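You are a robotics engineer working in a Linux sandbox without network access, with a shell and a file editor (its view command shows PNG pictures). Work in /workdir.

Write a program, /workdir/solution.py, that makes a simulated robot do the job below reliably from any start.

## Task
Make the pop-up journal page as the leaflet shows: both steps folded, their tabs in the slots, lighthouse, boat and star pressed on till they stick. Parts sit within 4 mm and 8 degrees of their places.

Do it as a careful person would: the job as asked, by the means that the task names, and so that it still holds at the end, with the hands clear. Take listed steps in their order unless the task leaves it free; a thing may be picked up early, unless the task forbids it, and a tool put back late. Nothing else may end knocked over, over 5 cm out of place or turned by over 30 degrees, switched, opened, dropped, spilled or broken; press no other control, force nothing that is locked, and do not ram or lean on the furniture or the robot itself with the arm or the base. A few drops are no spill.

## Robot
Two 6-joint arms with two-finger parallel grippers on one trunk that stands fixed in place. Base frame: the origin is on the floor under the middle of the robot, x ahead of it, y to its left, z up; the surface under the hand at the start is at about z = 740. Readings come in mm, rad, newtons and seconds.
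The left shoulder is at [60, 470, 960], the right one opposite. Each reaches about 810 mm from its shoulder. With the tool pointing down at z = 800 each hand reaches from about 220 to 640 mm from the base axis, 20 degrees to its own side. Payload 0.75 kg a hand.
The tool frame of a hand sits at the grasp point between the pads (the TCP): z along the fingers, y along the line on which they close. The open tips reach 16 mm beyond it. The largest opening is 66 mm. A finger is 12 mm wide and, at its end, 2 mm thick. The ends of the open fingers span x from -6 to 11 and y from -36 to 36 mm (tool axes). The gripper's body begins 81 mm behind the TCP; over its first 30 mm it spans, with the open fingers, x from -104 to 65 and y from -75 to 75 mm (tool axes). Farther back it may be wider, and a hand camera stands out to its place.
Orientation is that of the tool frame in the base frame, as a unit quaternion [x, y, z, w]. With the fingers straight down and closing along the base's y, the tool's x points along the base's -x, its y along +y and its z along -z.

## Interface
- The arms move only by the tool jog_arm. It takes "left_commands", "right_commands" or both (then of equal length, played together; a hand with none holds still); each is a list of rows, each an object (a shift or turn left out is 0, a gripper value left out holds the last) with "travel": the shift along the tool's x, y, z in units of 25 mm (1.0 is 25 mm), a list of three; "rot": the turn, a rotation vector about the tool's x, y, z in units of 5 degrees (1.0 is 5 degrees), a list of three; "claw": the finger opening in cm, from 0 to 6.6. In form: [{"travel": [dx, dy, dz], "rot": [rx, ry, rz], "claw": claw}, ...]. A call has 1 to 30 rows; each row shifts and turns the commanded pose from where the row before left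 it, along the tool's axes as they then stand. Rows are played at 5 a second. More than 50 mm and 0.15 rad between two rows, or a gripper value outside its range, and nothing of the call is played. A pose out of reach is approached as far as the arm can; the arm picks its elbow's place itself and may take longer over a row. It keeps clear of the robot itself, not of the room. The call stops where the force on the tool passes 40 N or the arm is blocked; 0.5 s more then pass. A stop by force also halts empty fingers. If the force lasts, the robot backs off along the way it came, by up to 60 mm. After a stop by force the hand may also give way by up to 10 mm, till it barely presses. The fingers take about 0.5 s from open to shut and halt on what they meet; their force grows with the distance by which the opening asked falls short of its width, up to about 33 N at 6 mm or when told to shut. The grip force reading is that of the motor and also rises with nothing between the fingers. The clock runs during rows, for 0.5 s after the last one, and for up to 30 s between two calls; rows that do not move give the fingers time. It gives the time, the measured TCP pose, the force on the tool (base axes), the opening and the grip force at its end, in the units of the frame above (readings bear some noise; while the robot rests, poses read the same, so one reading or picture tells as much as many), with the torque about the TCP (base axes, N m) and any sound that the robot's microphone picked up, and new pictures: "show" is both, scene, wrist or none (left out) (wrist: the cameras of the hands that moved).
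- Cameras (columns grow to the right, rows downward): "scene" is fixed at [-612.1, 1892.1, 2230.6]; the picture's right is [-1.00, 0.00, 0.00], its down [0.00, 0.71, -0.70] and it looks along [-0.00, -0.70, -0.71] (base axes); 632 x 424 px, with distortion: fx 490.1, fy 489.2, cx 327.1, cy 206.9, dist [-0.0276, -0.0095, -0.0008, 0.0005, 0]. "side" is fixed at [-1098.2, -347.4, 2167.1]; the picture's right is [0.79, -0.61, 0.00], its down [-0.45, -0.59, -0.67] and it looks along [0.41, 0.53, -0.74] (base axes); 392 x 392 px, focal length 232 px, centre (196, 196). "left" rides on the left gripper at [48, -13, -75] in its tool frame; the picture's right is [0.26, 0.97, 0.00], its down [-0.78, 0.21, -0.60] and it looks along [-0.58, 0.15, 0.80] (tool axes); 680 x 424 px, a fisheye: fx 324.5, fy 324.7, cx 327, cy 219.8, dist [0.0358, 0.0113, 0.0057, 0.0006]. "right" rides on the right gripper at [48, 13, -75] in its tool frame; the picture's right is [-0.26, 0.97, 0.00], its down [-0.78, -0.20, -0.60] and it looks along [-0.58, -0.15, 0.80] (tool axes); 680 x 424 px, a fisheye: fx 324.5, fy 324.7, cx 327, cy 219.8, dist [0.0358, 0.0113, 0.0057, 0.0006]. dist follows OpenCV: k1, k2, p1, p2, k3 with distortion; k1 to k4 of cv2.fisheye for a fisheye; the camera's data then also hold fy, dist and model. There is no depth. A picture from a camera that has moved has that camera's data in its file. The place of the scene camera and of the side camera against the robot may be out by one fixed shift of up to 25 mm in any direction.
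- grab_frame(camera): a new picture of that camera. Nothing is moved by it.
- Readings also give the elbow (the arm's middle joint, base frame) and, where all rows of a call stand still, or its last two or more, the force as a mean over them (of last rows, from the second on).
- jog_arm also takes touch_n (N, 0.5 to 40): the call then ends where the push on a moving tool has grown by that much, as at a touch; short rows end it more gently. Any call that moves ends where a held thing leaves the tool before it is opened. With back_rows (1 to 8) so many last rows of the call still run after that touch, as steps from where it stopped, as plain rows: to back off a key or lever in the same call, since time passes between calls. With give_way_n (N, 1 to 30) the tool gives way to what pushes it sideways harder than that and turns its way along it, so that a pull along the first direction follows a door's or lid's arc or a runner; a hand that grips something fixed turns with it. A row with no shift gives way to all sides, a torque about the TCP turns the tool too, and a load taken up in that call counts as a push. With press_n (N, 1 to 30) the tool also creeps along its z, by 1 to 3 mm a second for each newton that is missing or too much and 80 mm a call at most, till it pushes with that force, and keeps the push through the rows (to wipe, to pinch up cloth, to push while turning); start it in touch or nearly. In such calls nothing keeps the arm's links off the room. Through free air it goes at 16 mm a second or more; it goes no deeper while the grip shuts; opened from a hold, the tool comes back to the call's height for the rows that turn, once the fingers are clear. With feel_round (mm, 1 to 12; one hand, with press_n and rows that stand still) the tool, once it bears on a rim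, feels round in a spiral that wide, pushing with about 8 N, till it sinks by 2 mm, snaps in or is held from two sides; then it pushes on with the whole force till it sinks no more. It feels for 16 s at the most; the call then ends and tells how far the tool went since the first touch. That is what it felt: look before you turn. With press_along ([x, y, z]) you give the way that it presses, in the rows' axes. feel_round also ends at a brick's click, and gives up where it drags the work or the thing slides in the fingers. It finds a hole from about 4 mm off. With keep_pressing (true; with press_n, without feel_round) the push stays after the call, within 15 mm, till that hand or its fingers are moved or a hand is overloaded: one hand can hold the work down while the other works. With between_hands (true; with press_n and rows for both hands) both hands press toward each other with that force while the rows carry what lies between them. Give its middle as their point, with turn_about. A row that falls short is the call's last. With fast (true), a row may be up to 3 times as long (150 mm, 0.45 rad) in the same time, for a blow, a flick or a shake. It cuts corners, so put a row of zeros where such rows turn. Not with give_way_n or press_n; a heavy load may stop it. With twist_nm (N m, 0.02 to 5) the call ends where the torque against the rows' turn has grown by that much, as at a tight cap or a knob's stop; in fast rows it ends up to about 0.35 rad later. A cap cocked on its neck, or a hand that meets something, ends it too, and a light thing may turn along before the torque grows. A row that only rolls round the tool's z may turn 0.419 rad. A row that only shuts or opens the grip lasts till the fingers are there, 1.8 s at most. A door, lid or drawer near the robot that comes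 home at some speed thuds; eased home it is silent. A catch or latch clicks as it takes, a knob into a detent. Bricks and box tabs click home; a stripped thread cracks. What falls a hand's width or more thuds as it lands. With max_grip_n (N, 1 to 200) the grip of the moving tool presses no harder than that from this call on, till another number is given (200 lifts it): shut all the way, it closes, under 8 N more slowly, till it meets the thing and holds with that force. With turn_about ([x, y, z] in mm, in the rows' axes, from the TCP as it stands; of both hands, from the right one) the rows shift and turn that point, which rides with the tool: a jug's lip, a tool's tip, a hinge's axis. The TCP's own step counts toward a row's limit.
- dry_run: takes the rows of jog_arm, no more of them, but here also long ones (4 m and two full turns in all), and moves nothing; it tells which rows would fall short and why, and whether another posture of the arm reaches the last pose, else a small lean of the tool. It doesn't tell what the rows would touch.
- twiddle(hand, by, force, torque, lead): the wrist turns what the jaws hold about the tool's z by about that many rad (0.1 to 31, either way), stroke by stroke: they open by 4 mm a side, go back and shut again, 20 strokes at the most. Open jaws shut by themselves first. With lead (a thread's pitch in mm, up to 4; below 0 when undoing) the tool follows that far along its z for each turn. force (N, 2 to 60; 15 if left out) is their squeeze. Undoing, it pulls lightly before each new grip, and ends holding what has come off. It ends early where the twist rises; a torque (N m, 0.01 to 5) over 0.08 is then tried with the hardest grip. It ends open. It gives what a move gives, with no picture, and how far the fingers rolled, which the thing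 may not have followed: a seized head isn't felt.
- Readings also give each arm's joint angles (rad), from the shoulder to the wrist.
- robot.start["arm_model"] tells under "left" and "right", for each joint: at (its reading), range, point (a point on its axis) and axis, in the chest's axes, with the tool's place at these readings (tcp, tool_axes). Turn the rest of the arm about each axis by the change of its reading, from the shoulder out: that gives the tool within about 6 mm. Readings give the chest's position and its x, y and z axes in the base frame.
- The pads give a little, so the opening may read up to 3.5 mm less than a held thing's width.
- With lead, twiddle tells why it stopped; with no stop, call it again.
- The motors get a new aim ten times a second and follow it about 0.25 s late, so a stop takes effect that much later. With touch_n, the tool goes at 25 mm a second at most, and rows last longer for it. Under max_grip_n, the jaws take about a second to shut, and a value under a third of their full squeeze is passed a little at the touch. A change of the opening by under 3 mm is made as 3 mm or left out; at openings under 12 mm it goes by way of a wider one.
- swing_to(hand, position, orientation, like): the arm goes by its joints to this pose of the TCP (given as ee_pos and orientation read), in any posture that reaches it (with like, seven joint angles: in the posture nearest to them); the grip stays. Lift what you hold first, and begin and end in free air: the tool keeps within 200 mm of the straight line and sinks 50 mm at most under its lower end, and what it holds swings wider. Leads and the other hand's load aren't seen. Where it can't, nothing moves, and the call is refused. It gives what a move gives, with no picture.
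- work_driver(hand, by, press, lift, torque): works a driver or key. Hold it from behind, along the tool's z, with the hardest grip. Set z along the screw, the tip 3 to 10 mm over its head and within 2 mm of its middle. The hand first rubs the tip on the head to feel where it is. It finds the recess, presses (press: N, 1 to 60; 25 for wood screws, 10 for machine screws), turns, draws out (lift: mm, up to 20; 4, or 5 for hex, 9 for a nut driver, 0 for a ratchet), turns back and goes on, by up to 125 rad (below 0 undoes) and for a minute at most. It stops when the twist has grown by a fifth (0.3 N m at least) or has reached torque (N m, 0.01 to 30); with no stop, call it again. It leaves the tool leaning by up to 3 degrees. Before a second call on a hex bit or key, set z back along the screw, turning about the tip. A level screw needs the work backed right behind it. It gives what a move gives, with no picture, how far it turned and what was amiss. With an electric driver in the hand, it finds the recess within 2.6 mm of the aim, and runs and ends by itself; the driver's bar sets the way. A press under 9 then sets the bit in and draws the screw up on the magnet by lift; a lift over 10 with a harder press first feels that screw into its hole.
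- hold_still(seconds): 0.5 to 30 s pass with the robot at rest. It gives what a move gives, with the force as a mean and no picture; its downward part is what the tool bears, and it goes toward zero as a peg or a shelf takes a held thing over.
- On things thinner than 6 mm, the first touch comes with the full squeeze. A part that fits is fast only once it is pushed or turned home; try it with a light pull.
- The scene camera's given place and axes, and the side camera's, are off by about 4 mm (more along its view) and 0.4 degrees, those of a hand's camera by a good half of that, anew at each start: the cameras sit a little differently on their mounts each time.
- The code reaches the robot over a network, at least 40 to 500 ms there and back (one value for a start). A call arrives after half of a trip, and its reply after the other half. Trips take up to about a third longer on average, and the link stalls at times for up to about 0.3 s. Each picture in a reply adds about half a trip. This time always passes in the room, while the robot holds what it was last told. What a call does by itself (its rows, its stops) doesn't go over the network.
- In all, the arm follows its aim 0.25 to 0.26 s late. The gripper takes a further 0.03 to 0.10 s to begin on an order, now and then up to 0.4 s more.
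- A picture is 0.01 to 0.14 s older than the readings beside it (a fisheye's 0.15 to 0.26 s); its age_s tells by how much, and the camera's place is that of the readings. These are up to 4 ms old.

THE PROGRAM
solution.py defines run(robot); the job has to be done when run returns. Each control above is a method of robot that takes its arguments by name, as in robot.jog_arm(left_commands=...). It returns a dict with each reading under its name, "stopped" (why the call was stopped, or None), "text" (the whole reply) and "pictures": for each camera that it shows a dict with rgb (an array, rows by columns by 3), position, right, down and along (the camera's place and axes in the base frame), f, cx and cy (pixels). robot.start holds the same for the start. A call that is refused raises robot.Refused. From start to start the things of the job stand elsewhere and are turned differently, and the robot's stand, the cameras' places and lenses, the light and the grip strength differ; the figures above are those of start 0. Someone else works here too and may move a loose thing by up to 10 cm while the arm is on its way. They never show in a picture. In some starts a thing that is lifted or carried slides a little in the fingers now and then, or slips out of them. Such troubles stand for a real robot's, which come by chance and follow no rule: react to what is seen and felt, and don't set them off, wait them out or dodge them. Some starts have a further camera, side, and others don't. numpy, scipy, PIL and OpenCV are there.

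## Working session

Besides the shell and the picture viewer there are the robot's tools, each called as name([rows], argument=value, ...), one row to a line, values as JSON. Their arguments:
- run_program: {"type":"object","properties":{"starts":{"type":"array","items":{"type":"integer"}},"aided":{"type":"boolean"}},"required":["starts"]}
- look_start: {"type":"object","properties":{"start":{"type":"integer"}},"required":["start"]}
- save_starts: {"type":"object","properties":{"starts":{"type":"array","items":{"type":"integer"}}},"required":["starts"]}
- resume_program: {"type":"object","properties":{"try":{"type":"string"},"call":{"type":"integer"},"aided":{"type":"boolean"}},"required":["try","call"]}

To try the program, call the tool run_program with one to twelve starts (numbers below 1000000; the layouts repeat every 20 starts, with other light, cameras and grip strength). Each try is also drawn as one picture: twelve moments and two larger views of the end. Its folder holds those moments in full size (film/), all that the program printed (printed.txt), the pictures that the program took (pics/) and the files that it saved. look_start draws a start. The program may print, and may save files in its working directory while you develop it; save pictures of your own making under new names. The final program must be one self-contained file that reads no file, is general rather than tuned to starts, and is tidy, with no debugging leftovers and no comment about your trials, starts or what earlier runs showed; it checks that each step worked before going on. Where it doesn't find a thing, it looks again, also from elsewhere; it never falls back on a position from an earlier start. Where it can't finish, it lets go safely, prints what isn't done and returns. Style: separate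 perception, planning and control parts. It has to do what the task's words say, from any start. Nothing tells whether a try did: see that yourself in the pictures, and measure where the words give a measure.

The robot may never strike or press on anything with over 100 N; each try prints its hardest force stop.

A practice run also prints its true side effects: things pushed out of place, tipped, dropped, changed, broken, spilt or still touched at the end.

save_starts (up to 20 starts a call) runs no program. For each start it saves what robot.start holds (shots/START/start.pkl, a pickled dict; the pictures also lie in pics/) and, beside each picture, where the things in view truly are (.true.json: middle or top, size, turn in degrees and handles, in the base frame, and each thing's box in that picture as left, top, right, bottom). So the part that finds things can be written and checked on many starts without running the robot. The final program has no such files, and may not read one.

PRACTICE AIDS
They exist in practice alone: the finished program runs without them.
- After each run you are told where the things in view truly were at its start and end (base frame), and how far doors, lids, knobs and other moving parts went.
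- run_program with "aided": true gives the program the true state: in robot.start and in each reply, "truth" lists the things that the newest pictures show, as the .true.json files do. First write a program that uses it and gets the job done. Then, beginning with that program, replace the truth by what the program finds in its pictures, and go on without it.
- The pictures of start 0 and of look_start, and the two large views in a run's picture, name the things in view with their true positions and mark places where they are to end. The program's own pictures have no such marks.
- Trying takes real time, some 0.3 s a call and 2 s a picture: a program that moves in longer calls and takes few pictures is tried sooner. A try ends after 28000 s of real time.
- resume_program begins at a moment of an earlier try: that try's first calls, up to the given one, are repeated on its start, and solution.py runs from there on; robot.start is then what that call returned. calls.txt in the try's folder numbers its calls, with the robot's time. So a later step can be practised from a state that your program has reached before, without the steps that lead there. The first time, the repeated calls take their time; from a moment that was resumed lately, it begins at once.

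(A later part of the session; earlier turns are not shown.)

```bash
cd /workdir && wc -l src/*.py dev/*.py dev/*.sh && cat src/a_base.py src/c_model.py src/d_plan.py
```

```text
   207 src/a_base.py
   233 src/b_vision.py
   153 src/b_vision2.py
   168 src/c_model.py
   210 src/d_plan.py
   246 src/e_control.py
   473 src/f_job.py
    20 src/g_run.py
    16 dev/a1.py
    14 dev/a2.py
    16 dev/a3.py
    28 dev/a4.py
    29 dev/a5.py
    18 dev/c1.py
     2 dev/c2.py
    28 dev/coll.py
    79 dev/dbg.py
    18 dev/e1.py
    15 dev/e10.py
    19 dev/e11.py
    24 dev/e12.py
    22 dev/e13.py
    16 dev/e14.py
    17 dev/e15.py
    16 dev/e16.py
    19 dev/e17.py
    14 dev/e18.py
    14 dev/e19.py
    21 dev/e2.py
    18 dev/e20.py
    22 dev/e21.py
    23 dev/e22.py
    25 dev/e3.py
    26 dev/e4.py
    23 dev/e5.py
    16 dev/e6.py
    14 dev/e7.py
    16 dev/e8.py
    21 dev/e9.py
     4 dev/ed.py
     9 dev/f1.py
    54 dev/f2.py
    48 dev/f3.py
    53 dev/fit0.py
     1 dev/g1.py
    33 dev/g2.py
    29 dev/g3.py
     3 dev/g4.py
    29 dev/geo.py
    26 dev/kin.py
    15 dev/kin0.py
     5 dev/lg.py
    31 dev/lib.py
    54 dev/lib0.py
     6 dev/m1.py
    29 dev/m2.py
    16 dev/mont.py
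    18 dev/plot.py
    26 dev/stub.py
    10 dev/t1.py
    19 dev/t10.py
    13 dev/t11.py
    16 dev/t12.py
    14 dev/t13.py
     7 dev/t14.py
    12 dev/t2.py
    19 dev/t3.py
    13 dev/t4.py
    12 dev/t5.py
    12 dev/t6.py
     7 dev/t7.py
    14 dev/t8.py
    13 dev/t9.py
    16 dev/views.py
     2 dev/mk.sh
     3 dev/n.sh
     4 dev/s.sh
     3 dev/t.sh
     4 dev/v.sh
     3 dev/w.sh
     3 dev/x.sh
  3067 total
"""Makes the pop-up journal page: folds both steps, then sticks on lighthouse, boat and star.

Lengths are in mm.  Work is planned in the kit frame: its origin is the middle of the page's
top face, x runs from the page toward the flat strips, y to the left and z up.
"""
import math
import re
from dataclasses import dataclass
from itertools import zip_longest

import cv2
import numpy as np
from scipy.ndimage import gaussian_filter1d, map_coordinates
from scipy.spatial.transform import Rotation

# ======================================================================================
# Geometry
# ======================================================================================

X, Y, Z = np.eye(3)


class Trouble(Exception):
    """A step did not work out."""


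def vec(*values):
    return np.array(values, float)


def unit(v):
    return v / np.linalg.norm(v, axis=-1, keepdims=True)


def turn(rotvec):
    """Rotation matrix of a rotation vector (rad)."""
    angle = math.sqrt(rotvec[0] ** 2 + rotvec[1] ** 2 + rotvec[2] ** 2)
    if angle < 1e-12:
        return np.eye(3)
    x, y, z = rotvec / angle
    k = np.array([[0, -z, y], [z, 0, -x], [-y, x, 0]])
    return np.eye(3) + math.sin(angle) * k + (1 - math.cos(angle)) * k @ k


def about(axis, degrees):
    return turn(axis * math.radians(degrees))


def rotvec_of(matrix):
    return Rotation.from_matrix(matrix).as_rotvec()


def squared_up(matrix):
    u, _, vt = np.linalg.svd(matrix)
    return u @ vt


class Pose:
    """A rigid placement: origin p and axes R."""

    def __init__(self, p=(0, 0, 0), R=np.eye(3)):
        self.p, self.R = np.array(p, float), R

    def __matmul__(self, other):
        return Pose(self.p + self.R @ other.p, self.R @ other.R)

    def inverse(self):
        return Pose(-self.R.T @ self.p, self.R.T)

    def apply(self, points):
        return np.asarray(points, float) @ self.R.T + self.p

    def shifted(self, shift):
        return Pose(self.p + shift, self.R)

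    def nudged(self, change):
        """Shifted by change[:3] and turned about its own origin by change[3:]."""
        return Pose(self.p + change[:3], turn(change[3:6]) @ self.R)

    def minus(self, other):
        """The nudge that takes other to this pose."""
        return np.concatenate([self.p - other.p, rotvec_of(self.R @ other.R.T)])


def yaw_of(pose):
    return math.degrees(math.atan2(pose.R[1, 0], pose.R[0, 0]))


def flattened(pose):
    """The part of a pose that lies in the plane z = 0."""
    return Pose(pose.p * (1, 1, 0), about(Z, yaw_of(pose)))


def solve(residuals, x, steps, rounds=5):
    """Gauss-Newton with numeric slopes.  Returns the solution and its information matrix."""
    x = np.array(x, float)
    for _ in range(rounds):
        r = residuals(x)
        slopes = np.array([(residuals(x + s * e) - r) / s for s, e in zip(steps, np.eye(len(x)))]).T
        information = slopes.T @ slopes
        change = np.linalg.solve(information, slopes.T @ r)
        x -= change
        if change @ information @ change < 1e-2:
            break
    return x, information


def softened(r, scale):
    """Residuals whose squares grow only slowly beyond scale, so that strays count little."""
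    return np.sign(r) * scale * np.sqrt(np.log1p((r / scale) ** 2))


# ======================================================================================
# The kit and the hand
# ======================================================================================

CARD = 1.6                      # thickness of the strips
MAT_Z = -2.5
HINGE_X, HINGE_Z = 70.0, -0.9   # the crease between the page and a strip
PAGE_HALF = (70.0, 115.0)
SLOT_HALF = (1.85, 14.0)
TAB_HALF, TAB_LENGTH, SHOULDER_GAP = 12.5, 3.0, 2.0


@dataclass(frozen=True)
class Step:
    name: str
    y: float
    half_width: float
    height: float
    depth: float
    hold: tuple                 # x, y and lean of the hand that holds the page while this step is folded
    tuck_z: tuple               # height of the fingertips as they begin and end shutting the strip into a box

    @property
    def side(self):
        """Sign of y at the strip's outer edge; the hand of that side folds it."""
        return 1 if self.y > 0 else -1

    @property
    def slot_x(self):
        return HINGE_X - self.depth

    @property
    def face_length(self):
        return self.height - SHOULDER_GAP

    @property
    def flat_end(self):
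        return HINGE_X + self.height + self.depth + self.face_length

    @property
    def clear_opening(self):
        """An opening at which the fingers pass down round the folded step."""
        return min(FULL_OPENING, self.depth + 22)

    def corners(self, folds):
        """The three creases and the free end on the strip's middle line, for these angles of the creases."""
        headings = np.radians(np.cumsum(folds, axis=-1))
        panels = vec(self.height, self.depth, self.face_length)[:, None] * np.stack(
            [np.cos(headings), 0 * headings, np.sin(headings)], axis=-1)
        return vec(HINGE_X, self.y, HINGE_Z) + np.insert(np.cumsum(panels, axis=-2), 0, 0, axis=-2)


TALL = Step("tall step", 58.0, 34.0, 52.0, 38.0, (6.0, -60.0, 40.0), (17.0, 31.0))
LOW = Step("low step", -52.0, 36.0, 38.0, 52.0, (-5.0, 85.0, 34.0), (18.0, 25.0))
STEPS = (TALL, LOW)


@dataclass(frozen=True)
class Part:
    """A gummed part.  A cutout's origin is the middle of its foot, the star's is its centre."""
    name: str
    home: tuple                 # where it waits on the board
    place: tuple                # where it belongs on the page
    step: Step = None
    profile: tuple = ()         # y and z of a cutout's corners on one side, from its foot up
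    grip_z: float = 0.0         # how high above its foot a cutout is taken

    @property
    def middle(self):
        return self.profile[-1][1] / 2 * Z if self.profile else np.zeros(3)

    def errors(self, pose):
        """By how many mm and degrees the part is off its place at this pose."""
        return (np.linalg.norm(pose.apply(self.middle) - self.middle - self.place),
                math.degrees(np.linalg.norm(rotvec_of(pose.R))))

    def sits(self, pose, most_miss, most_turn):
        miss, angle = self.errors(pose)
        return miss < most_miss and angle < most_turn


LIGHTHOUSE = Part("lighthouse", (50.0, 220.0, -2.0), (TALL.slot_x - CARD, TALL.y, 0.0), TALL,
                  ((21, 0), (21, 76), (0, 94)), 72.0)
BOAT = Part("boat", (48.0, -220.0, -2.0), (LOW.slot_x - CARD, LOW.y, 0.0), LOW,
            ((16.7, 0), (34, 17.3), (34, 50.7), (16.7, 68)), 57.0)
STAR = Part("star", (148.0, 220.0, 28.3), (-30.0, 62.0, 0.6))
STAR_POINT = 29.0               # from the star's centre to its points
STAR_BENDS = 10.0               # ... and to the two lines along x at which it bends

TIP = Pose((3.7, 0.0, 15.4))    # middle of the shut fingertips, in the tool frame
TIP_HALF = 4.9
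FULL_OPENING = 66.0
HAND_CORNERS = np.array([(x, y * sign, -z) for x, y, zs in ((-42, 75, (92, 120)), (25, 75, (92, 120)), (61, 25, (85, 110)),
                                                            (-115, 27, (110, 160))) for z in zs for sign in (1, -1)])
BODY_FRONT = ((843, 868, 903, 1050), (178, 164, 155, 120))      # heights in the base frame, and the x of the body's front there


# ======================================================================================
# The arm's model, learnt from the pictures
# ======================================================================================

JOINTS = [0, 1, 3, 4, 5, 6]     # of the seven readings; the third is no joint


class Kinematics:
    """The arm as its readings have it, in the base frame."""

    def __init__(self, start, hand):
        model, chest = start["arm_model"][hand], Pose(start["chest position"], np.array(start["chest axes"]).T)
        self.rest = np.array(model["at"])[JOINTS]
        self.limits = np.array(model["range"])[JOINTS]
        self.points = chest.apply(np.array(model["point"])[JOINTS])
        self.axes = unit(np.array(model["axis"])[JOINTS]) @ chest.R.T
        self.tool = chest @ Pose(model["tcp"], squared_up(np.array(model["tool_axes"]).T))

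    def chain(self, q):
        """The tool's pose, and a point on and the direction of each joint's axis."""
        p, R = np.zeros(3), np.eye(3)
        points, axes = np.empty((6, 3)), np.empty((6, 3))
        for k in range(6):
            points[k], axes[k] = R @ self.points[k] + p, R @ self.axes[k]
            R = R @ turn((q[k] - self.rest[k]) * self.axes[k])
            p = points[k] - R @ self.points[k]
        return Pose(p, R) @ self.tool, points, axes

    def pose(self, q):
        return self.chain(q)[0]

    def jacobian(self, q):
        tool, points, axes = self.chain(q)
        return tool, np.vstack([np.cross(axes, tool.p - points).T, axes.T])

    def joints(self, pose, near):
        """The joint angles for a pose, or None where it is out of reach."""
        q, weights = near.copy(), vec(1, 1, 1, 200, 200, 200)
        for _ in range(60):
            tool, jacobian = self.jacobian(q)
            error, jacobian = pose.minus(tool) * weights, jacobian * weights[:, None]
            if np.abs(error).max() < 0.01:
                return q
            change = np.linalg.solve(jacobian.T @ jacobian + 2 * np.eye(6), jacobian.T @ error)
            q += change * min(1.0, 0.3 / np.abs(change).max())
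        return None

    def joints_read(self, q, pose):
        """Blends the rounded joint readings with the finer reading of the tool's pose."""
        weights = 1 / vec(0.1, 0.1, 0.1, 1e-3, 1e-3, 1e-3)
        tool, jacobian = self.jacobian(q)
        jacobian = jacobian * weights[:, None]
        return q + np.linalg.solve(jacobian.T @ jacobian + np.eye(6) / 8e-4 ** 2,
                                   jacobian.T @ (pose.minus(tool) * weights))

    def weight_torques(self, q):
        """Roughly what the links' weight puts on each joint (N m)."""
        tool, points, axes = self.chain(q)
        places = np.array([(points[1] + points[2]) / 2, (points[2] + points[3]) / 2, (points[3] + points[4]) / 2,
                           points[5], tool.apply((-10, 0, -125))])
        masses = vec(0.9, 0.35, 0.41, 0.2, 0.6)
        levers = np.array([masses[k:] @ (places[k:] - points[j]) for j, k in enumerate((0, 0, 1, 2, 3, 4))])
        return -9.81e-3 * (levers[:, 1] * axes[:, 0] - levers[:, 0] * axes[:, 1])


class Calibration:
    """Maps joint readings to the hand's true pose in the kit frame.

    A Kalman filter learns the page's place, each joint's offset, gain, sag and play, and the camera's seat.
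    """
    KIT, OFFSET, GAIN, SAG, PLAY, SEAT = (slice(6 * k, 6 * k + 6) for k in range(6))
    SPREAD = np.concatenate([
        vec(60, 60, 20, 0.005, 0.005, 0.15), vec(0.03, 0.025, 0.03, 0.06, 0.04, 0.06), np.full(6, 0.005),
        1e-3 * vec(0.1, 0.7, 1.5, 5, 5, 5), 1e-3 * vec(0.3, 0.3, 0.4, 1.5, 0.8, 1.2),
        vec(2.5, 1.5, 3.5, 0.004, 0.004, 0.004)])
    SCATTER = vec(0.2, 0.2, 0.2, 1.2e-3, 1.2e-3, 1.2e-3)    # of a sighting about the model

    def __init__(self, kinematics, kit, seat):
        self.kinematics, self.base, self.seat = kinematics, kit.inverse(), seat
        self.values = np.zeros(len(self.SPREAD))
        self.covariance = np.diag(self.SPREAD ** 2)

    def _base(self, values):
        return Pose(values[0:3], turn(values[3:6])) @ self.base

    def _joint_errors(self, values, q, weight, ways):
        return (values[self.OFFSET] + values[self.GAIN] * (q - self.kinematics.rest)
                + values[self.SAG] * weight + values[self.PLAY] * ways)

    def _tool(self, values, q, weight, ways):
        return self._base(values) @ self.kinematics.pose(q + self._joint_errors(values, q, weight, ways))

    def _camera(self, values, q, weight, ways):
        return self._tool(values, q, weight, ways) @ self.seat.nudged(values[self.SEAT])

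    def kit(self):
        """The kit's pose in the base frame."""
        return self._base(self.values).inverse()

    def tip(self, q, ways=0):
        return self._tool(self.values, q, self.kinematics.weight_torques(q), ways) @ TIP

    def camera(self, q, ways=0):
        return self._camera(self.values, q, self.kinematics.weight_torques(q), ways)

    def camera_spread(self, q):
        """How far off camera(q) may be, as a nudge."""
        weight = self.kinematics.weight_torques(q)
        camera = self._camera(self.values, q, weight, 0)
        slopes = np.array([self._camera(self.values + step, q, weight, 0).minus(camera)
                           for step in np.diag(self.SPREAD * 1e-3)]).T / (self.SPREAD * 1e-3)
        return np.sqrt(np.diag(slopes @ self.covariance @ slopes.T) + self.SCATTER ** 2)

    def joints(self, tip, near):
        """The joint readings at which the fingertips truly have this pose, or None."""
        errors = self._joint_errors(self.values, near, self.kinematics.weight_torques(near), 0)
        true = self.kinematics.joints(self.kit() @ tip @ TIP.inverse(), near + errors)
        if true is None:
            return None
        q = true - errors
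        return true - self._joint_errors(self.values, q, self.kinematics.weight_torques(q), 0)

    @classmethod
    def _root(cls, information):
        covariance = np.linalg.inv(information + np.diag(vec(1e-4, 1e-4, 1e-4, 1, 1, 1))) + np.diag(cls.SCATTER ** 2)
        return np.linalg.cholesky(np.linalg.inv(covariance)).T

    def _learn(self, predict, fit):
        mean, prior, root = self.values, np.linalg.cholesky(np.linalg.inv(self.covariance)).T, self._root(fit.information)
        self.values, information = solve(
            lambda values: np.concatenate([prior @ (values - mean), root @ predict(values).minus(fit.pose)]),
            mean, self.SPREAD * 1e-3)
        self.covariance = np.linalg.inv(information)

    def camera_seat(self):
        return self.seat.nudged(self.values[self.SEAT])

    def add_seat(self, fit):
        """Takes in where the fingers' outlines put the camera on the hand."""
        self._learn(lambda values: self.seat.nudged(values[self.SEAT]), fit)

    def add(self, q, ways, fit):
        """Takes in where the page's edges put the camera."""
        weight = self.kinematics.weight_torques(q)
        self._learn(lambda values: self._camera(values, q, weight, ways), fit)

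    def loosen(self, shift):
        """Allows for the page having slid by about this much."""
        self.covariance[self.KIT, self.KIT] += np.diag(shift * SLIDE) ** 2

    def move_kit(self, kit):
        """The page has been found at another pose, given in the kit frame so far."""
        place = Pose(self.values[0:3], turn(self.values[3:6]))
        self.base = place.inverse() @ kit.inverse() @ place @ self.base


class Servos:
    """How far each joint's command must lead it (rad) for its weight, its friction and a push."""
    STIFFNESS = vec(43, 265, 227, 78, 37, 10.4)             # N m per rad
    SAG = 1e-3 * vec(0, -2.55, -4.8, 0, 0, 0)               # per N m of weight
    FRICTION = 1e-3 * vec(4.4, 4.0, 8.7, 3.4, 2.7, 6.2)
    LOAD_FRICTION = 1e-3 * vec(0, 1.1, 0, 0, 0, 0)          # per N m of weight

    @classmethod
    def lead(cls, weight, ways, torques):
        return cls.SAG * weight + ways * (cls.FRICTION + cls.LOAD_FRICTION * np.abs(weight)) + torques / cls.STIFFNESS


# ======================================================================================
# Planning: poses of the fingertips in the kit frame
# ======================================================================================

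RAISED = (3, 92, 6)             # angles of the back, top and face creases as a strip is pinched
CREASING = ((90, 20, 0), (15, 12, 116), (14, 66, 58), (13, 113, 8), (35, 65, 25))     # ... and those that it is led through
LEAST_BACK = 62.0               # from this angle of the back crease on, the open hand can come down astride the strip
HOLD_FORCE, PIN_FORCE, STAR_FORCE, SQUEEZE = 18.0, 15.0, 20.0, 25.0     # N
TRAVEL_Z = 165.0                # fingertips above this pass over everything on the board


def hand_axes(azimuth, lean, roll=0.0):
    """Tool axes of a hand whose fingers point down and, by lean, toward the azimuth (degrees)."""
    return about(Z, azimuth) @ about(Y, -lean) @ np.diag([-1.0, 1.0, -1.0]) @ about(Z, roll)


def from_side(side, lean, roll=0.0):
    """Tool axes of a hand that comes in from its own side, its fingers closing along x."""
    return hand_axes(-90 * side, lean, roll * side)


def placed(axes, feature, point):
    """The pose that puts a feature, given from the fingertips in tool axes, on a point."""
    return Pose(vec(*point) - axes @ vec(*feature), axes)


def in_xz(degrees):
    return vec(math.cos(math.radians(degrees)), 0, math.sin(math.radians(degrees)))


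def park_pose(side):
    return Pose((30, 330 * side, 250), hand_axes(0, 0))


def survey_poses(side):
    """Views from which a hand looks for the page."""
    return [Pose((x, y * side, 175), hand_axes(0, 0)) for x, y in ((40, 70), (0, 160), (110, 160), (0, -10), (110, 0), (-70, 70))]


def calibration_poses(side):
    return [Pose((20, 60 * side, 120), hand_axes(0, 0)), Pose((100, 90 * side, 100), from_side(side, 30)),
            Pose((170, 80 * side, 60), from_side(side, 35, -20))]


def hold_pose(step, x, y, lean):
    """The other hand's fingertips on the page while a step is worked on."""
    return placed(hand_axes(106 * step.side, lean), (TIP_HALF, 0, 0), (x, y, 0))


def folding_hold(step):
    return hold_pose(step, *step.hold)


def pressing_hold(step):
    return hold_pose(step, -25, -92 * step.side, 41)


def flick_pose(step, x, z, tilt=8.0):
    """The corner of the open hand's far finger at the strip's end, beside the tab."""
    return placed(from_side(step.side, 36, -tilt), (TIP_HALF, step.side * FULL_OPENING / 2, 0),
                  (x, step.y + step.side * (step.half_width - 10), z))


def lifting_poses(step, touch, shapes):
    """The far finger, which touches the flat strip's end at this point, drags the end up through these shapes."""
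    ends = [touch + step.corners(folds)[3] - step.corners((0, 0, 0))[3] for folds in shapes]
    return [flick_pose(step, x, z, max(8, 0.25 * sum(folds))) for (x, _, z), folds in zip(ends, shapes)]


def raising_poses(step):
    """The far finger, from under the strip's end, stands its top and face panels up."""
    points = [step.corners((0, top, 2))[3] - 18 * in_xz(max(72, top)) for top in (12, 30, 45, 60, 75)]
    return [flick_pose(step, x, z, 20) for x, _, z in points]


def pinch_pose(step, folds, back_off=0.0):
    """The fingertips on the face panel, coming over its free end."""
    heading = sum(folds)
    point = step.corners(folds)[2] + (step.face_length - 18 + back_off) * in_xz(heading) + (0, 16 * step.side, 0)
    return Pose(point, about(Y, 90 - heading) @ from_side(step.side, 10))


def creasing_poses(step, start, end):
    start, end = vec(*start), vec(*end)
    return [pinch_pose(step, start + (end - start) * k / 12) for k in range(1, 13)]


def over_strip(step, x, z):
    return Pose((x, step.y + 10 * step.side, z), from_side(step.side, 20))


def push_over_poses(step, angle):
    """The shut fingers push the back panel over from behind, up to this angle."""
    way = [vec(1.25, 0, 0.48), vec(0.77, 0, 0.48)] + [0.81 * in_xz(a) for a in np.linspace(62, angle, 4)]
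    return [over_strip(step, HINGE_X + step.height * x, step.height * z) for x, _, z in way]


def astride(step, far_x, z, opening):
    """The hand astride the step, its far fingertip at far_x."""
    return over_strip(step, far_x - opening / 2, z)


def tucking_poses(step, folds):
    """The open hand comes down astride a creased strip: its near finger bends the face down, its far one rights the back."""
    corners, h = step.corners(folds), step.height
    clear = corners[1, 0] + 7
    first = max(clear + 4, step.corners((folds[0], 53, 27))[3, 0] + 8 + FULL_OPENING)
    way = [(first, 2.3 * h), (clear, h + 15), (clear, h), (clear - 2, 0.8 * h), (HINGE_X + 9, 0.65 * h),
           (HINGE_X + 3, 0.54 * h), (HINGE_X + 1, 0.42 * h)]
    way = [(x, z) for x, z in way if z > step.tuck_z[0]] + [(HINGE_X + 1, step.tuck_z[0])]
    return [astride(step, x, z, FULL_OPENING) for x, z in way]


def step_view(step):
    return Pose((50, step.y + 75 * step.side, 85), from_side(step.side, 25))


def step_grip(step):
    """The fingertips round a folded step, near the page's middle line."""
    return Pose((step.slot_x + step.depth / 2, step.y - 15 * step.side, 0.4 * step.height), from_side(step.side, 10))


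def part_view(at):
    """A view of a part that stands at this pose."""
    return Pose(at.p, flattened(at).R) @ Pose((-65, 0, 105), hand_axes(0, 0))


def lookouts(at):
    """Views of the board all round a part's holder."""
    return [Pose(at.p * (1, 1, 0) + (x, y, 175), hand_axes(0, 0)) for x, y in ((-70, 0), (-70, 70), (-70, -70), (10, 0))]


def upright(part, cutout):
    """A cutout's pose, stood upright about the point at which it is taken."""
    return placed(flattened(cutout).R, part.grip_z * Z, cutout.apply(part.grip_z * Z))


def cutout_grip(part):
    """The fingertips in a cutout's frame."""
    return Pose((0, 0, part.grip_z), from_side(part.step.side, 10))


def cutout_landing(part, face_lean, back_off=0.0, z=0.0):
    """A cutout in front of its place, leaning on the top edge of a face that itself leans by so much."""
    lean = face_lean + 5.0
    gap = part.step.height * (math.tan(math.radians(lean)) - math.tan(math.radians(face_lean)))
    return Pose(vec(*part.place) + (-gap - back_off, 0, z), about(Y, lean))


def round_cutout(part, cutout, z):
    """The hand astride a step and the cutout that leans on it."""
    step = part.step
    shear = (cutout.apply(step.height * Z)[0] - part.place[0]) * min(1.0, z / step.height)
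    return Pose((part.place[0] + shear + step.depth / 2, step.y, z), from_side(step.side, 35))


def star_axes(pitch):
    """Tool axes of a hand that comes from the left, pitched down this far, one finger over the other."""
    return hand_axes(-90, 90 - pitch, -90)


def in_yz(degrees):
    return vec(0, math.cos(math.radians(degrees)), math.sin(math.radians(degrees)))


def star_grip(back_off=0.0):
    """The fingertips round the star's left point, in its frame."""
    return placed(star_axes(32), (0, 2, -9), (0, STAR_POINT + 0.5 + back_off, 0))


def star_tipped(degrees):
    """The fingertips as they tip the star up over its block's far edge, in its frame at rest."""
    return placed(star_axes(32), (0, 0, -9), (STAR_POINT + 0.5) * Y + 46 * (in_yz(degrees) - Y))


STAR_HANGS = Pose((0, STAR_POINT - 8.6, 0), about(X, -49) @ star_axes(41))      # the fingertips in the carried star's frame


def star_hover(z):
    """The star as it hangs in the fingers, its far point this high over where that belongs."""
    return placed(about(X, 49), -STAR_POINT * Y, vec(*STAR.place) + (0, -STAR_POINT, z))


def star_landing(touch):
    """From where the star's far point touches the page, the fingertips bend the rest down after it."""
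    return [touch.shifted(49 * (in_yz(degrees) - in_yz(49))) for degrees in (49, 40, 30, 21, 13)]


def star_view():
    return Pose((-40, 15, 75), hand_axes(82, 20, 85))


def star_pin():
    """The right hand's fingertips on the star's far half."""
    return Pose(vec(*STAR.place) + (0, -16, 1.6), hand_axes(80, 27, 90))


def star_press(star, y=0.0):
    """The left hand's fingertips on a star that lies at this pose."""
    return Pose((star.p[0], star.p[1] + y, STAR.place[2] + 0.6), hand_axes(0, 0))


def uses_after(step):
    """What the hands do nearest to the robot's body once a step is folded: side, pose and downward force."""
    if step is TALL:
        return [(1, folding_hold(LOW), HOLD_FORCE)]
    return [(-1, pressing_hold(TALL), HOLD_FORCE), (1, pressing_hold(LOW), HOLD_FORCE), (-1, star_pin(), PIN_FORCE),
            (1, star_landing(star_hover(0) @ STAR_HANGS)[-1], 0.0), (1, star_press(Pose(STAR.place)), STAR_FORCE)]
```

```bash
cd /workdir && cat src/e_control.py src/g_run.py
```

```text
# ======================================================================================
# Control
# ======================================================================================

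ROW_SHIFT, ROW_TURN, CALL_ROWS = 25.0, math.radians(5), 30     # units and size of a jog_arm call
LEAST_ELBOW = 0.42              # rad; straighter than this the arm is at the end of its reach
LEAST_WRIST = 0.12
MOST_BIAS = vec(5, 5, 5, 0.025, 0.025, 0.025)
TABLE_Z = 750.0                 # about the page's height in the base frame


class Arm:
    """One arm, moved by the true pose of its fingertips in the kit frame."""

    def __init__(self, robot, hand, kit):
        self.robot, self.hand, self.partner = robot, hand, None
        self.side = 1.0 if hand == "left" else -1.0
        self.kinematics = Kinematics(robot.start, hand)
        self.clicks = 0
        self.ways = np.zeros(6)
        self.read(robot.start)
        self.command = self.read_pose       # what the robot has been told, in its own terms
        self.goal = self.q                  # the joint readings that are wanted
        self.bias = np.zeros(6)             # what the commands lack beyond the servos' model
        self.push = np.zeros(3)             # the force that the fingertips are to exert
        seat = self.read_pose.inverse() @ Picture(robot.start["pictures"][hand]).read_pose
        self.calibration = Calibration(self.kinematics, kit, seat)
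        self.home = kit                     # where this arm first found the page

    # ---- readings

    def read(self, reply):
        def value(name):
            return np.array(reply[f"{self.hand}_{name}"], float)

        self.read_pose = Pose(value("ee_pos"), Rotation.from_quat(value("orientation")).as_matrix())
        self.q = self.kinematics.joints_read(value("joint angles")[JOINTS], self.read_pose)
        self.force = value("contact_force")
        self.opening = float(value("grip_width"))
        self.reply = reply

    @property
    def tip(self):
        return self.calibration.tip(self.q, self.ways)

    @property
    def aim(self):
        """Where the fingertips are meant to be."""
        return self.calibration.tip(self.goal)

    @property
    def holds_card(self):
        """Whether the shut fingers have a card between them."""
        return 0.15 < self.opening < 4

    @property
    def page(self):
        """How far the page has slid and turned since this arm was calibrated."""
        return flattened(self.home.inverse() @ self.calibration.kit())

    def expect_page(self, kit):
        """Takes in where the other arm has the page, if that is further off than the arms' errors explain."""
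        slid = flattened(self.calibration.kit().inverse() @ kit)
        if np.linalg.norm(slid.p) > 35 or abs(yaw_of(slid)) > 12:
            self.calibration.move_kit(slid)

    # ---- paths, as lists of joint readings, one for each row

    def usable(self, q):
        low, high = self.kinematics.limits.T
        return (q is not None and q[2] > LEAST_ELBOW and q[4] > LEAST_WRIST
                and bool(np.all((q > low + 0.05) & (q < high - 0.05))))

    def posture(self, tip):
        """The joint readings for a pose of the fingertips, with the wrist bent the usual way."""
        seed = self.kinematics.rest.copy()
        seed[[1, 2, 3, 4]] = 0.5, 1.2, 0.0, 1.3
        for roll in (0.0, 2.0, -2.0):
            seed[5] = roll
            q = self.calibration.joints(tip, seed)
            if q is not None:
                if q[4] < 0:
                    q[[3, 4, 5]] = q[3] + math.pi, -q[4], q[5] + math.pi
                q = self.calibration.joints(tip, (q + math.pi) % (2 * math.pi) - math.pi)
                if self.usable(q):
                    return q
        return None

    def room(self, tip, force=0.0):
        """How far the hand's command stays from the robot's body as the fingertips press down at a pose."""
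        q = self.posture(tip)
        if q is None:
            raise Trouble(f"the {self.hand} arm can't reach {tip.p.round()}")
        corners = (self._command(q, 0, -force * Z) @ TIP).apply(HAND_CORNERS)
        return (corners[:, 0] - np.interp(corners[:, 2], *BODY_FRONT)).min()

    def line(self, tips, speed, spin=30.0, start=None):
        """A path straight through poses of the fingertips, at mm and degrees a second."""
        q = self.goal if start is None else start
        here, path = self.calibration.tip(q), []
        for tip in tips:
            change = tip.minus(here)
            rows = max(1, math.ceil(5 * max(np.linalg.norm(change[:3]) / speed,
                                            math.degrees(np.linalg.norm(change[3:])) / spin)))
            for k in range(1, rows + 1):
                q = self.calibration.joints(here.nudged(change * k / rows), q)
                if not self.usable(q):
                    raise Trouble(f"the {self.hand} arm can't reach {tip.p.round()}")
                path.append(q)
            here = tip
        return path

    def sweep(self, q, start=None):
        """A path on which the joints turn evenly to q."""
        start = self.goal if start is None else start
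        poses = [self.kinematics.pose(start + (q - start) * k / 10) for k in range(11)]
        steps = np.array([b.minus(a) for a, b in zip(poses, poses[1:])])
        rows = math.ceil(10 * max(np.linalg.norm(steps[:, :3], axis=1).max() / 25,
                                  np.linalg.norm(steps[:, 3:], axis=1).max() / 0.11, 0.1))
        return [start + (q - start) * k / rows for k in range(1, rows + 1)]

    # ---- playing paths

    def _command(self, q, ways=0, push=(0, 0, 0)):
        tool, points, axes = self.kinematics.chain(q)
        torques = 1e-3 * np.cross(axes, tool.apply(TIP.p) - points) @ self.calibration.kit().R @ push
        return self.kinematics.pose(q + Servos.lead(self.kinematics.weight_torques(q), ways, torques)).nudged(self.bias)

    def commands(self, path, push):
        """What to tell the robot for a path, over which the fingertips' push changes evenly to the one given."""
        commands, reached = [], self.goal.copy()
        for k, q in enumerate(path, 1):
            moving = np.abs(q - reached) > 5e-4
            self.ways[moving], reached[moving] = np.sign(q - reached)[moving], q[moving]
            commands.append(self._command(q, self.ways, self.push + (push - self.push) * k / len(path)))
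        self.goal, self.push = path[-1], push
        return commands

    def _row(self, command, opening):
        local = self.command.inverse() @ command
        self.command = command
        row = {"travel": (local.p / ROW_SHIFT).tolist(), "rot": (rotvec_of(local.R) / ROW_TURN).tolist()}
        return row if opening is None else {**row, "claw": opening / 10}

    def play(self, commands, openings=(), **options):
        """Plays commanded poses, with the openings that go with the first of them."""
        waiting = list(zip_longest(commands, openings))
        while waiting:
            rows = [self._row(*entry) for entry in waiting[:CALL_ROWS]]
            reply = self.robot.jog_arm(**{f"{self.hand}_commands": rows}, **options)
            self.read(reply)
            self.clicks += "click" in str(reply.get("heard"))
            reason = reply["stopped"] or next((reply[key] for key in reply if "out of reach" in key), None)
            played = len(rows)
            if reason:
                self.command = self._command(self.q)
                self.partner.take_up(reply)
                if "left the tool" not in reason:
                    self.goal, self.push = self.q, np.zeros(3)
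                    raise Trouble(f"the {self.hand} arm was stopped: {reason}")
                played = int(re.search(r"row (\d+)", reason).group(1)) - 1
            waiting = waiting[played:]

    def take_up(self, reply):
        """A stop of the other arm also halts this one where it is: it takes up its push again."""
        self.read(reply)
        self.command = self._command(self.q)
        if self.push.any():
            self.follow([self.goal], self.push)

    def wait(self, rows=1, **options):
        self.play([self.command] * rows, **options)

    def follow(self, path, push=(0, 0, 0), opening=None, evenly=False, free=False, **options):
        """Plays a path, going to an opening at once or evenly along it.

        In free air the arm learns its bias from where it comes to rest.
        """
        commands, openings = self.commands(path, vec(*push)), [] if opening is None else [opening]
        if evenly:
            openings = np.linspace(min(self.opening, FULL_OPENING), opening, len(path) + 1)[1:].tolist()
        self.play(commands + commands[-1:], openings, **options)
        if free:
            miss = np.clip(self.kinematics.pose(self.goal).minus(self.read_pose), -MOST_BIAS, MOST_BIAS)
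            self.bias = np.clip(self.bias + 0.5 * miss, -MOST_BIAS, MOST_BIAS)

    def restart(self):
        """Tells the robot anew where the hand is to be, so that its command is known."""
        pose = self.read_pose.shifted((0, 0, 10))
        self.read(self.robot.swing_to(hand=self.hand, position=pose.p.tolist(),
                                      orientation=Rotation.from_matrix(pose.R).as_quat().tolist()))
        self.command, self.goal, self.push = pose, self.q, np.zeros(3)

    def settle(self, within=1.0, axes=(1, 1, 1), tries=8):
        """Makes up, in free air, for what the last move fell short or overshot by."""
        aim, goal = self.aim, self.goal
        for k in range(tries):
            if np.linalg.norm((self.tip.p - aim.p) * axes) < within * (1 + k / tries):
                return
            self.goal = self.q
            self.follow([goal], free=True)

    def move(self, *tips, speed=80.0, spin=30.0, **options):
        self.follow(self.line(tips, speed, spin), **options)

    def swing(self, tip, **options):
        q = self.posture(tip)
        if q is None:
            raise Trouble(f"the {self.hand} arm can't reach {tip.p.round()}")
        self.follow(self.sweep(q), free=True, **options)

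    def grip(self, opening, force=None):
        options = {} if force is None else {"max_grip_n": force}
        self.play([self.command] * 2, [opening], **options)

    # ---- the hand's camera

    def snap(self):
        """A picture at rest, placed by the calibration."""
        before = self.q
        self.wait(show="wrist")
        if np.abs(self.q - before).max() > 2.5e-3:
            self.wait(2, show="wrist")
        picture = Picture(self.reply["pictures"][self.hand])
        picture.pose = self.calibration.camera(self.q, self.ways)
        return picture

    def look(self, flat_steps, slid=3.0, least_support=45):
        """A picture at rest.  If the page's edges show well in it, they place it and renew the page's place."""
        picture = self.snap()
        spread = self.calibration.camera_spread(self.q) + slid * SLIDE
        fit = locate(picture, flat_steps, 3 * spread)
        if fit.support >= least_support and fit.crosswise_support >= 12:
            moved = np.abs(fit.pose.minus(picture.pose) / spread)[SLIDE > 0].max() > 4
            self.calibration.loosen(100.0 if moved else slid)
            self.calibration.add(self.q, self.ways, fit)
            picture.pose, picture.shows_page = self.calibration.camera(self.q, self.ways), True
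        return picture

    def find_fingers(self, picture):
        fit = fit_camera(picture, self.calibration.camera_seat(), finger_edges(self.opening), (16, 10, 6, 3, 2),
                         Calibration.SPREAD[Calibration.SEAT])
        if fit.support >= 40:
            self.calibration.add_seat(fit)


def run(robot):
    job = Job(robot)
    stages = [("finding the page", job.calibrate), ("the tall step", lambda: job.fold(TALL)),
              ("the low step", lambda: job.fold(LOW)), ("the lighthouse", lambda: job.mount_cutout(LIGHTHOUSE)),
              ("the boat", lambda: job.mount_cutout(BOAT)), ("the star", job.mount_star)]
    failures = (Trouble, robot.Refused, np.linalg.LinAlgError)
    try:
        while stages:
            stages[0][1]()
            stages.pop(0)
        print("The page is done.")
    except failures as failure:
        print(f"Stopped: {failure}.  Not done: {', '.join(name for name, _ in stages)}.")
    for arm in job.arms.values():
        try:
            job.let_go(arm)
        except failures as failure:
            print(f"The {arm.hand} hand is not clear: {failure}.")
```

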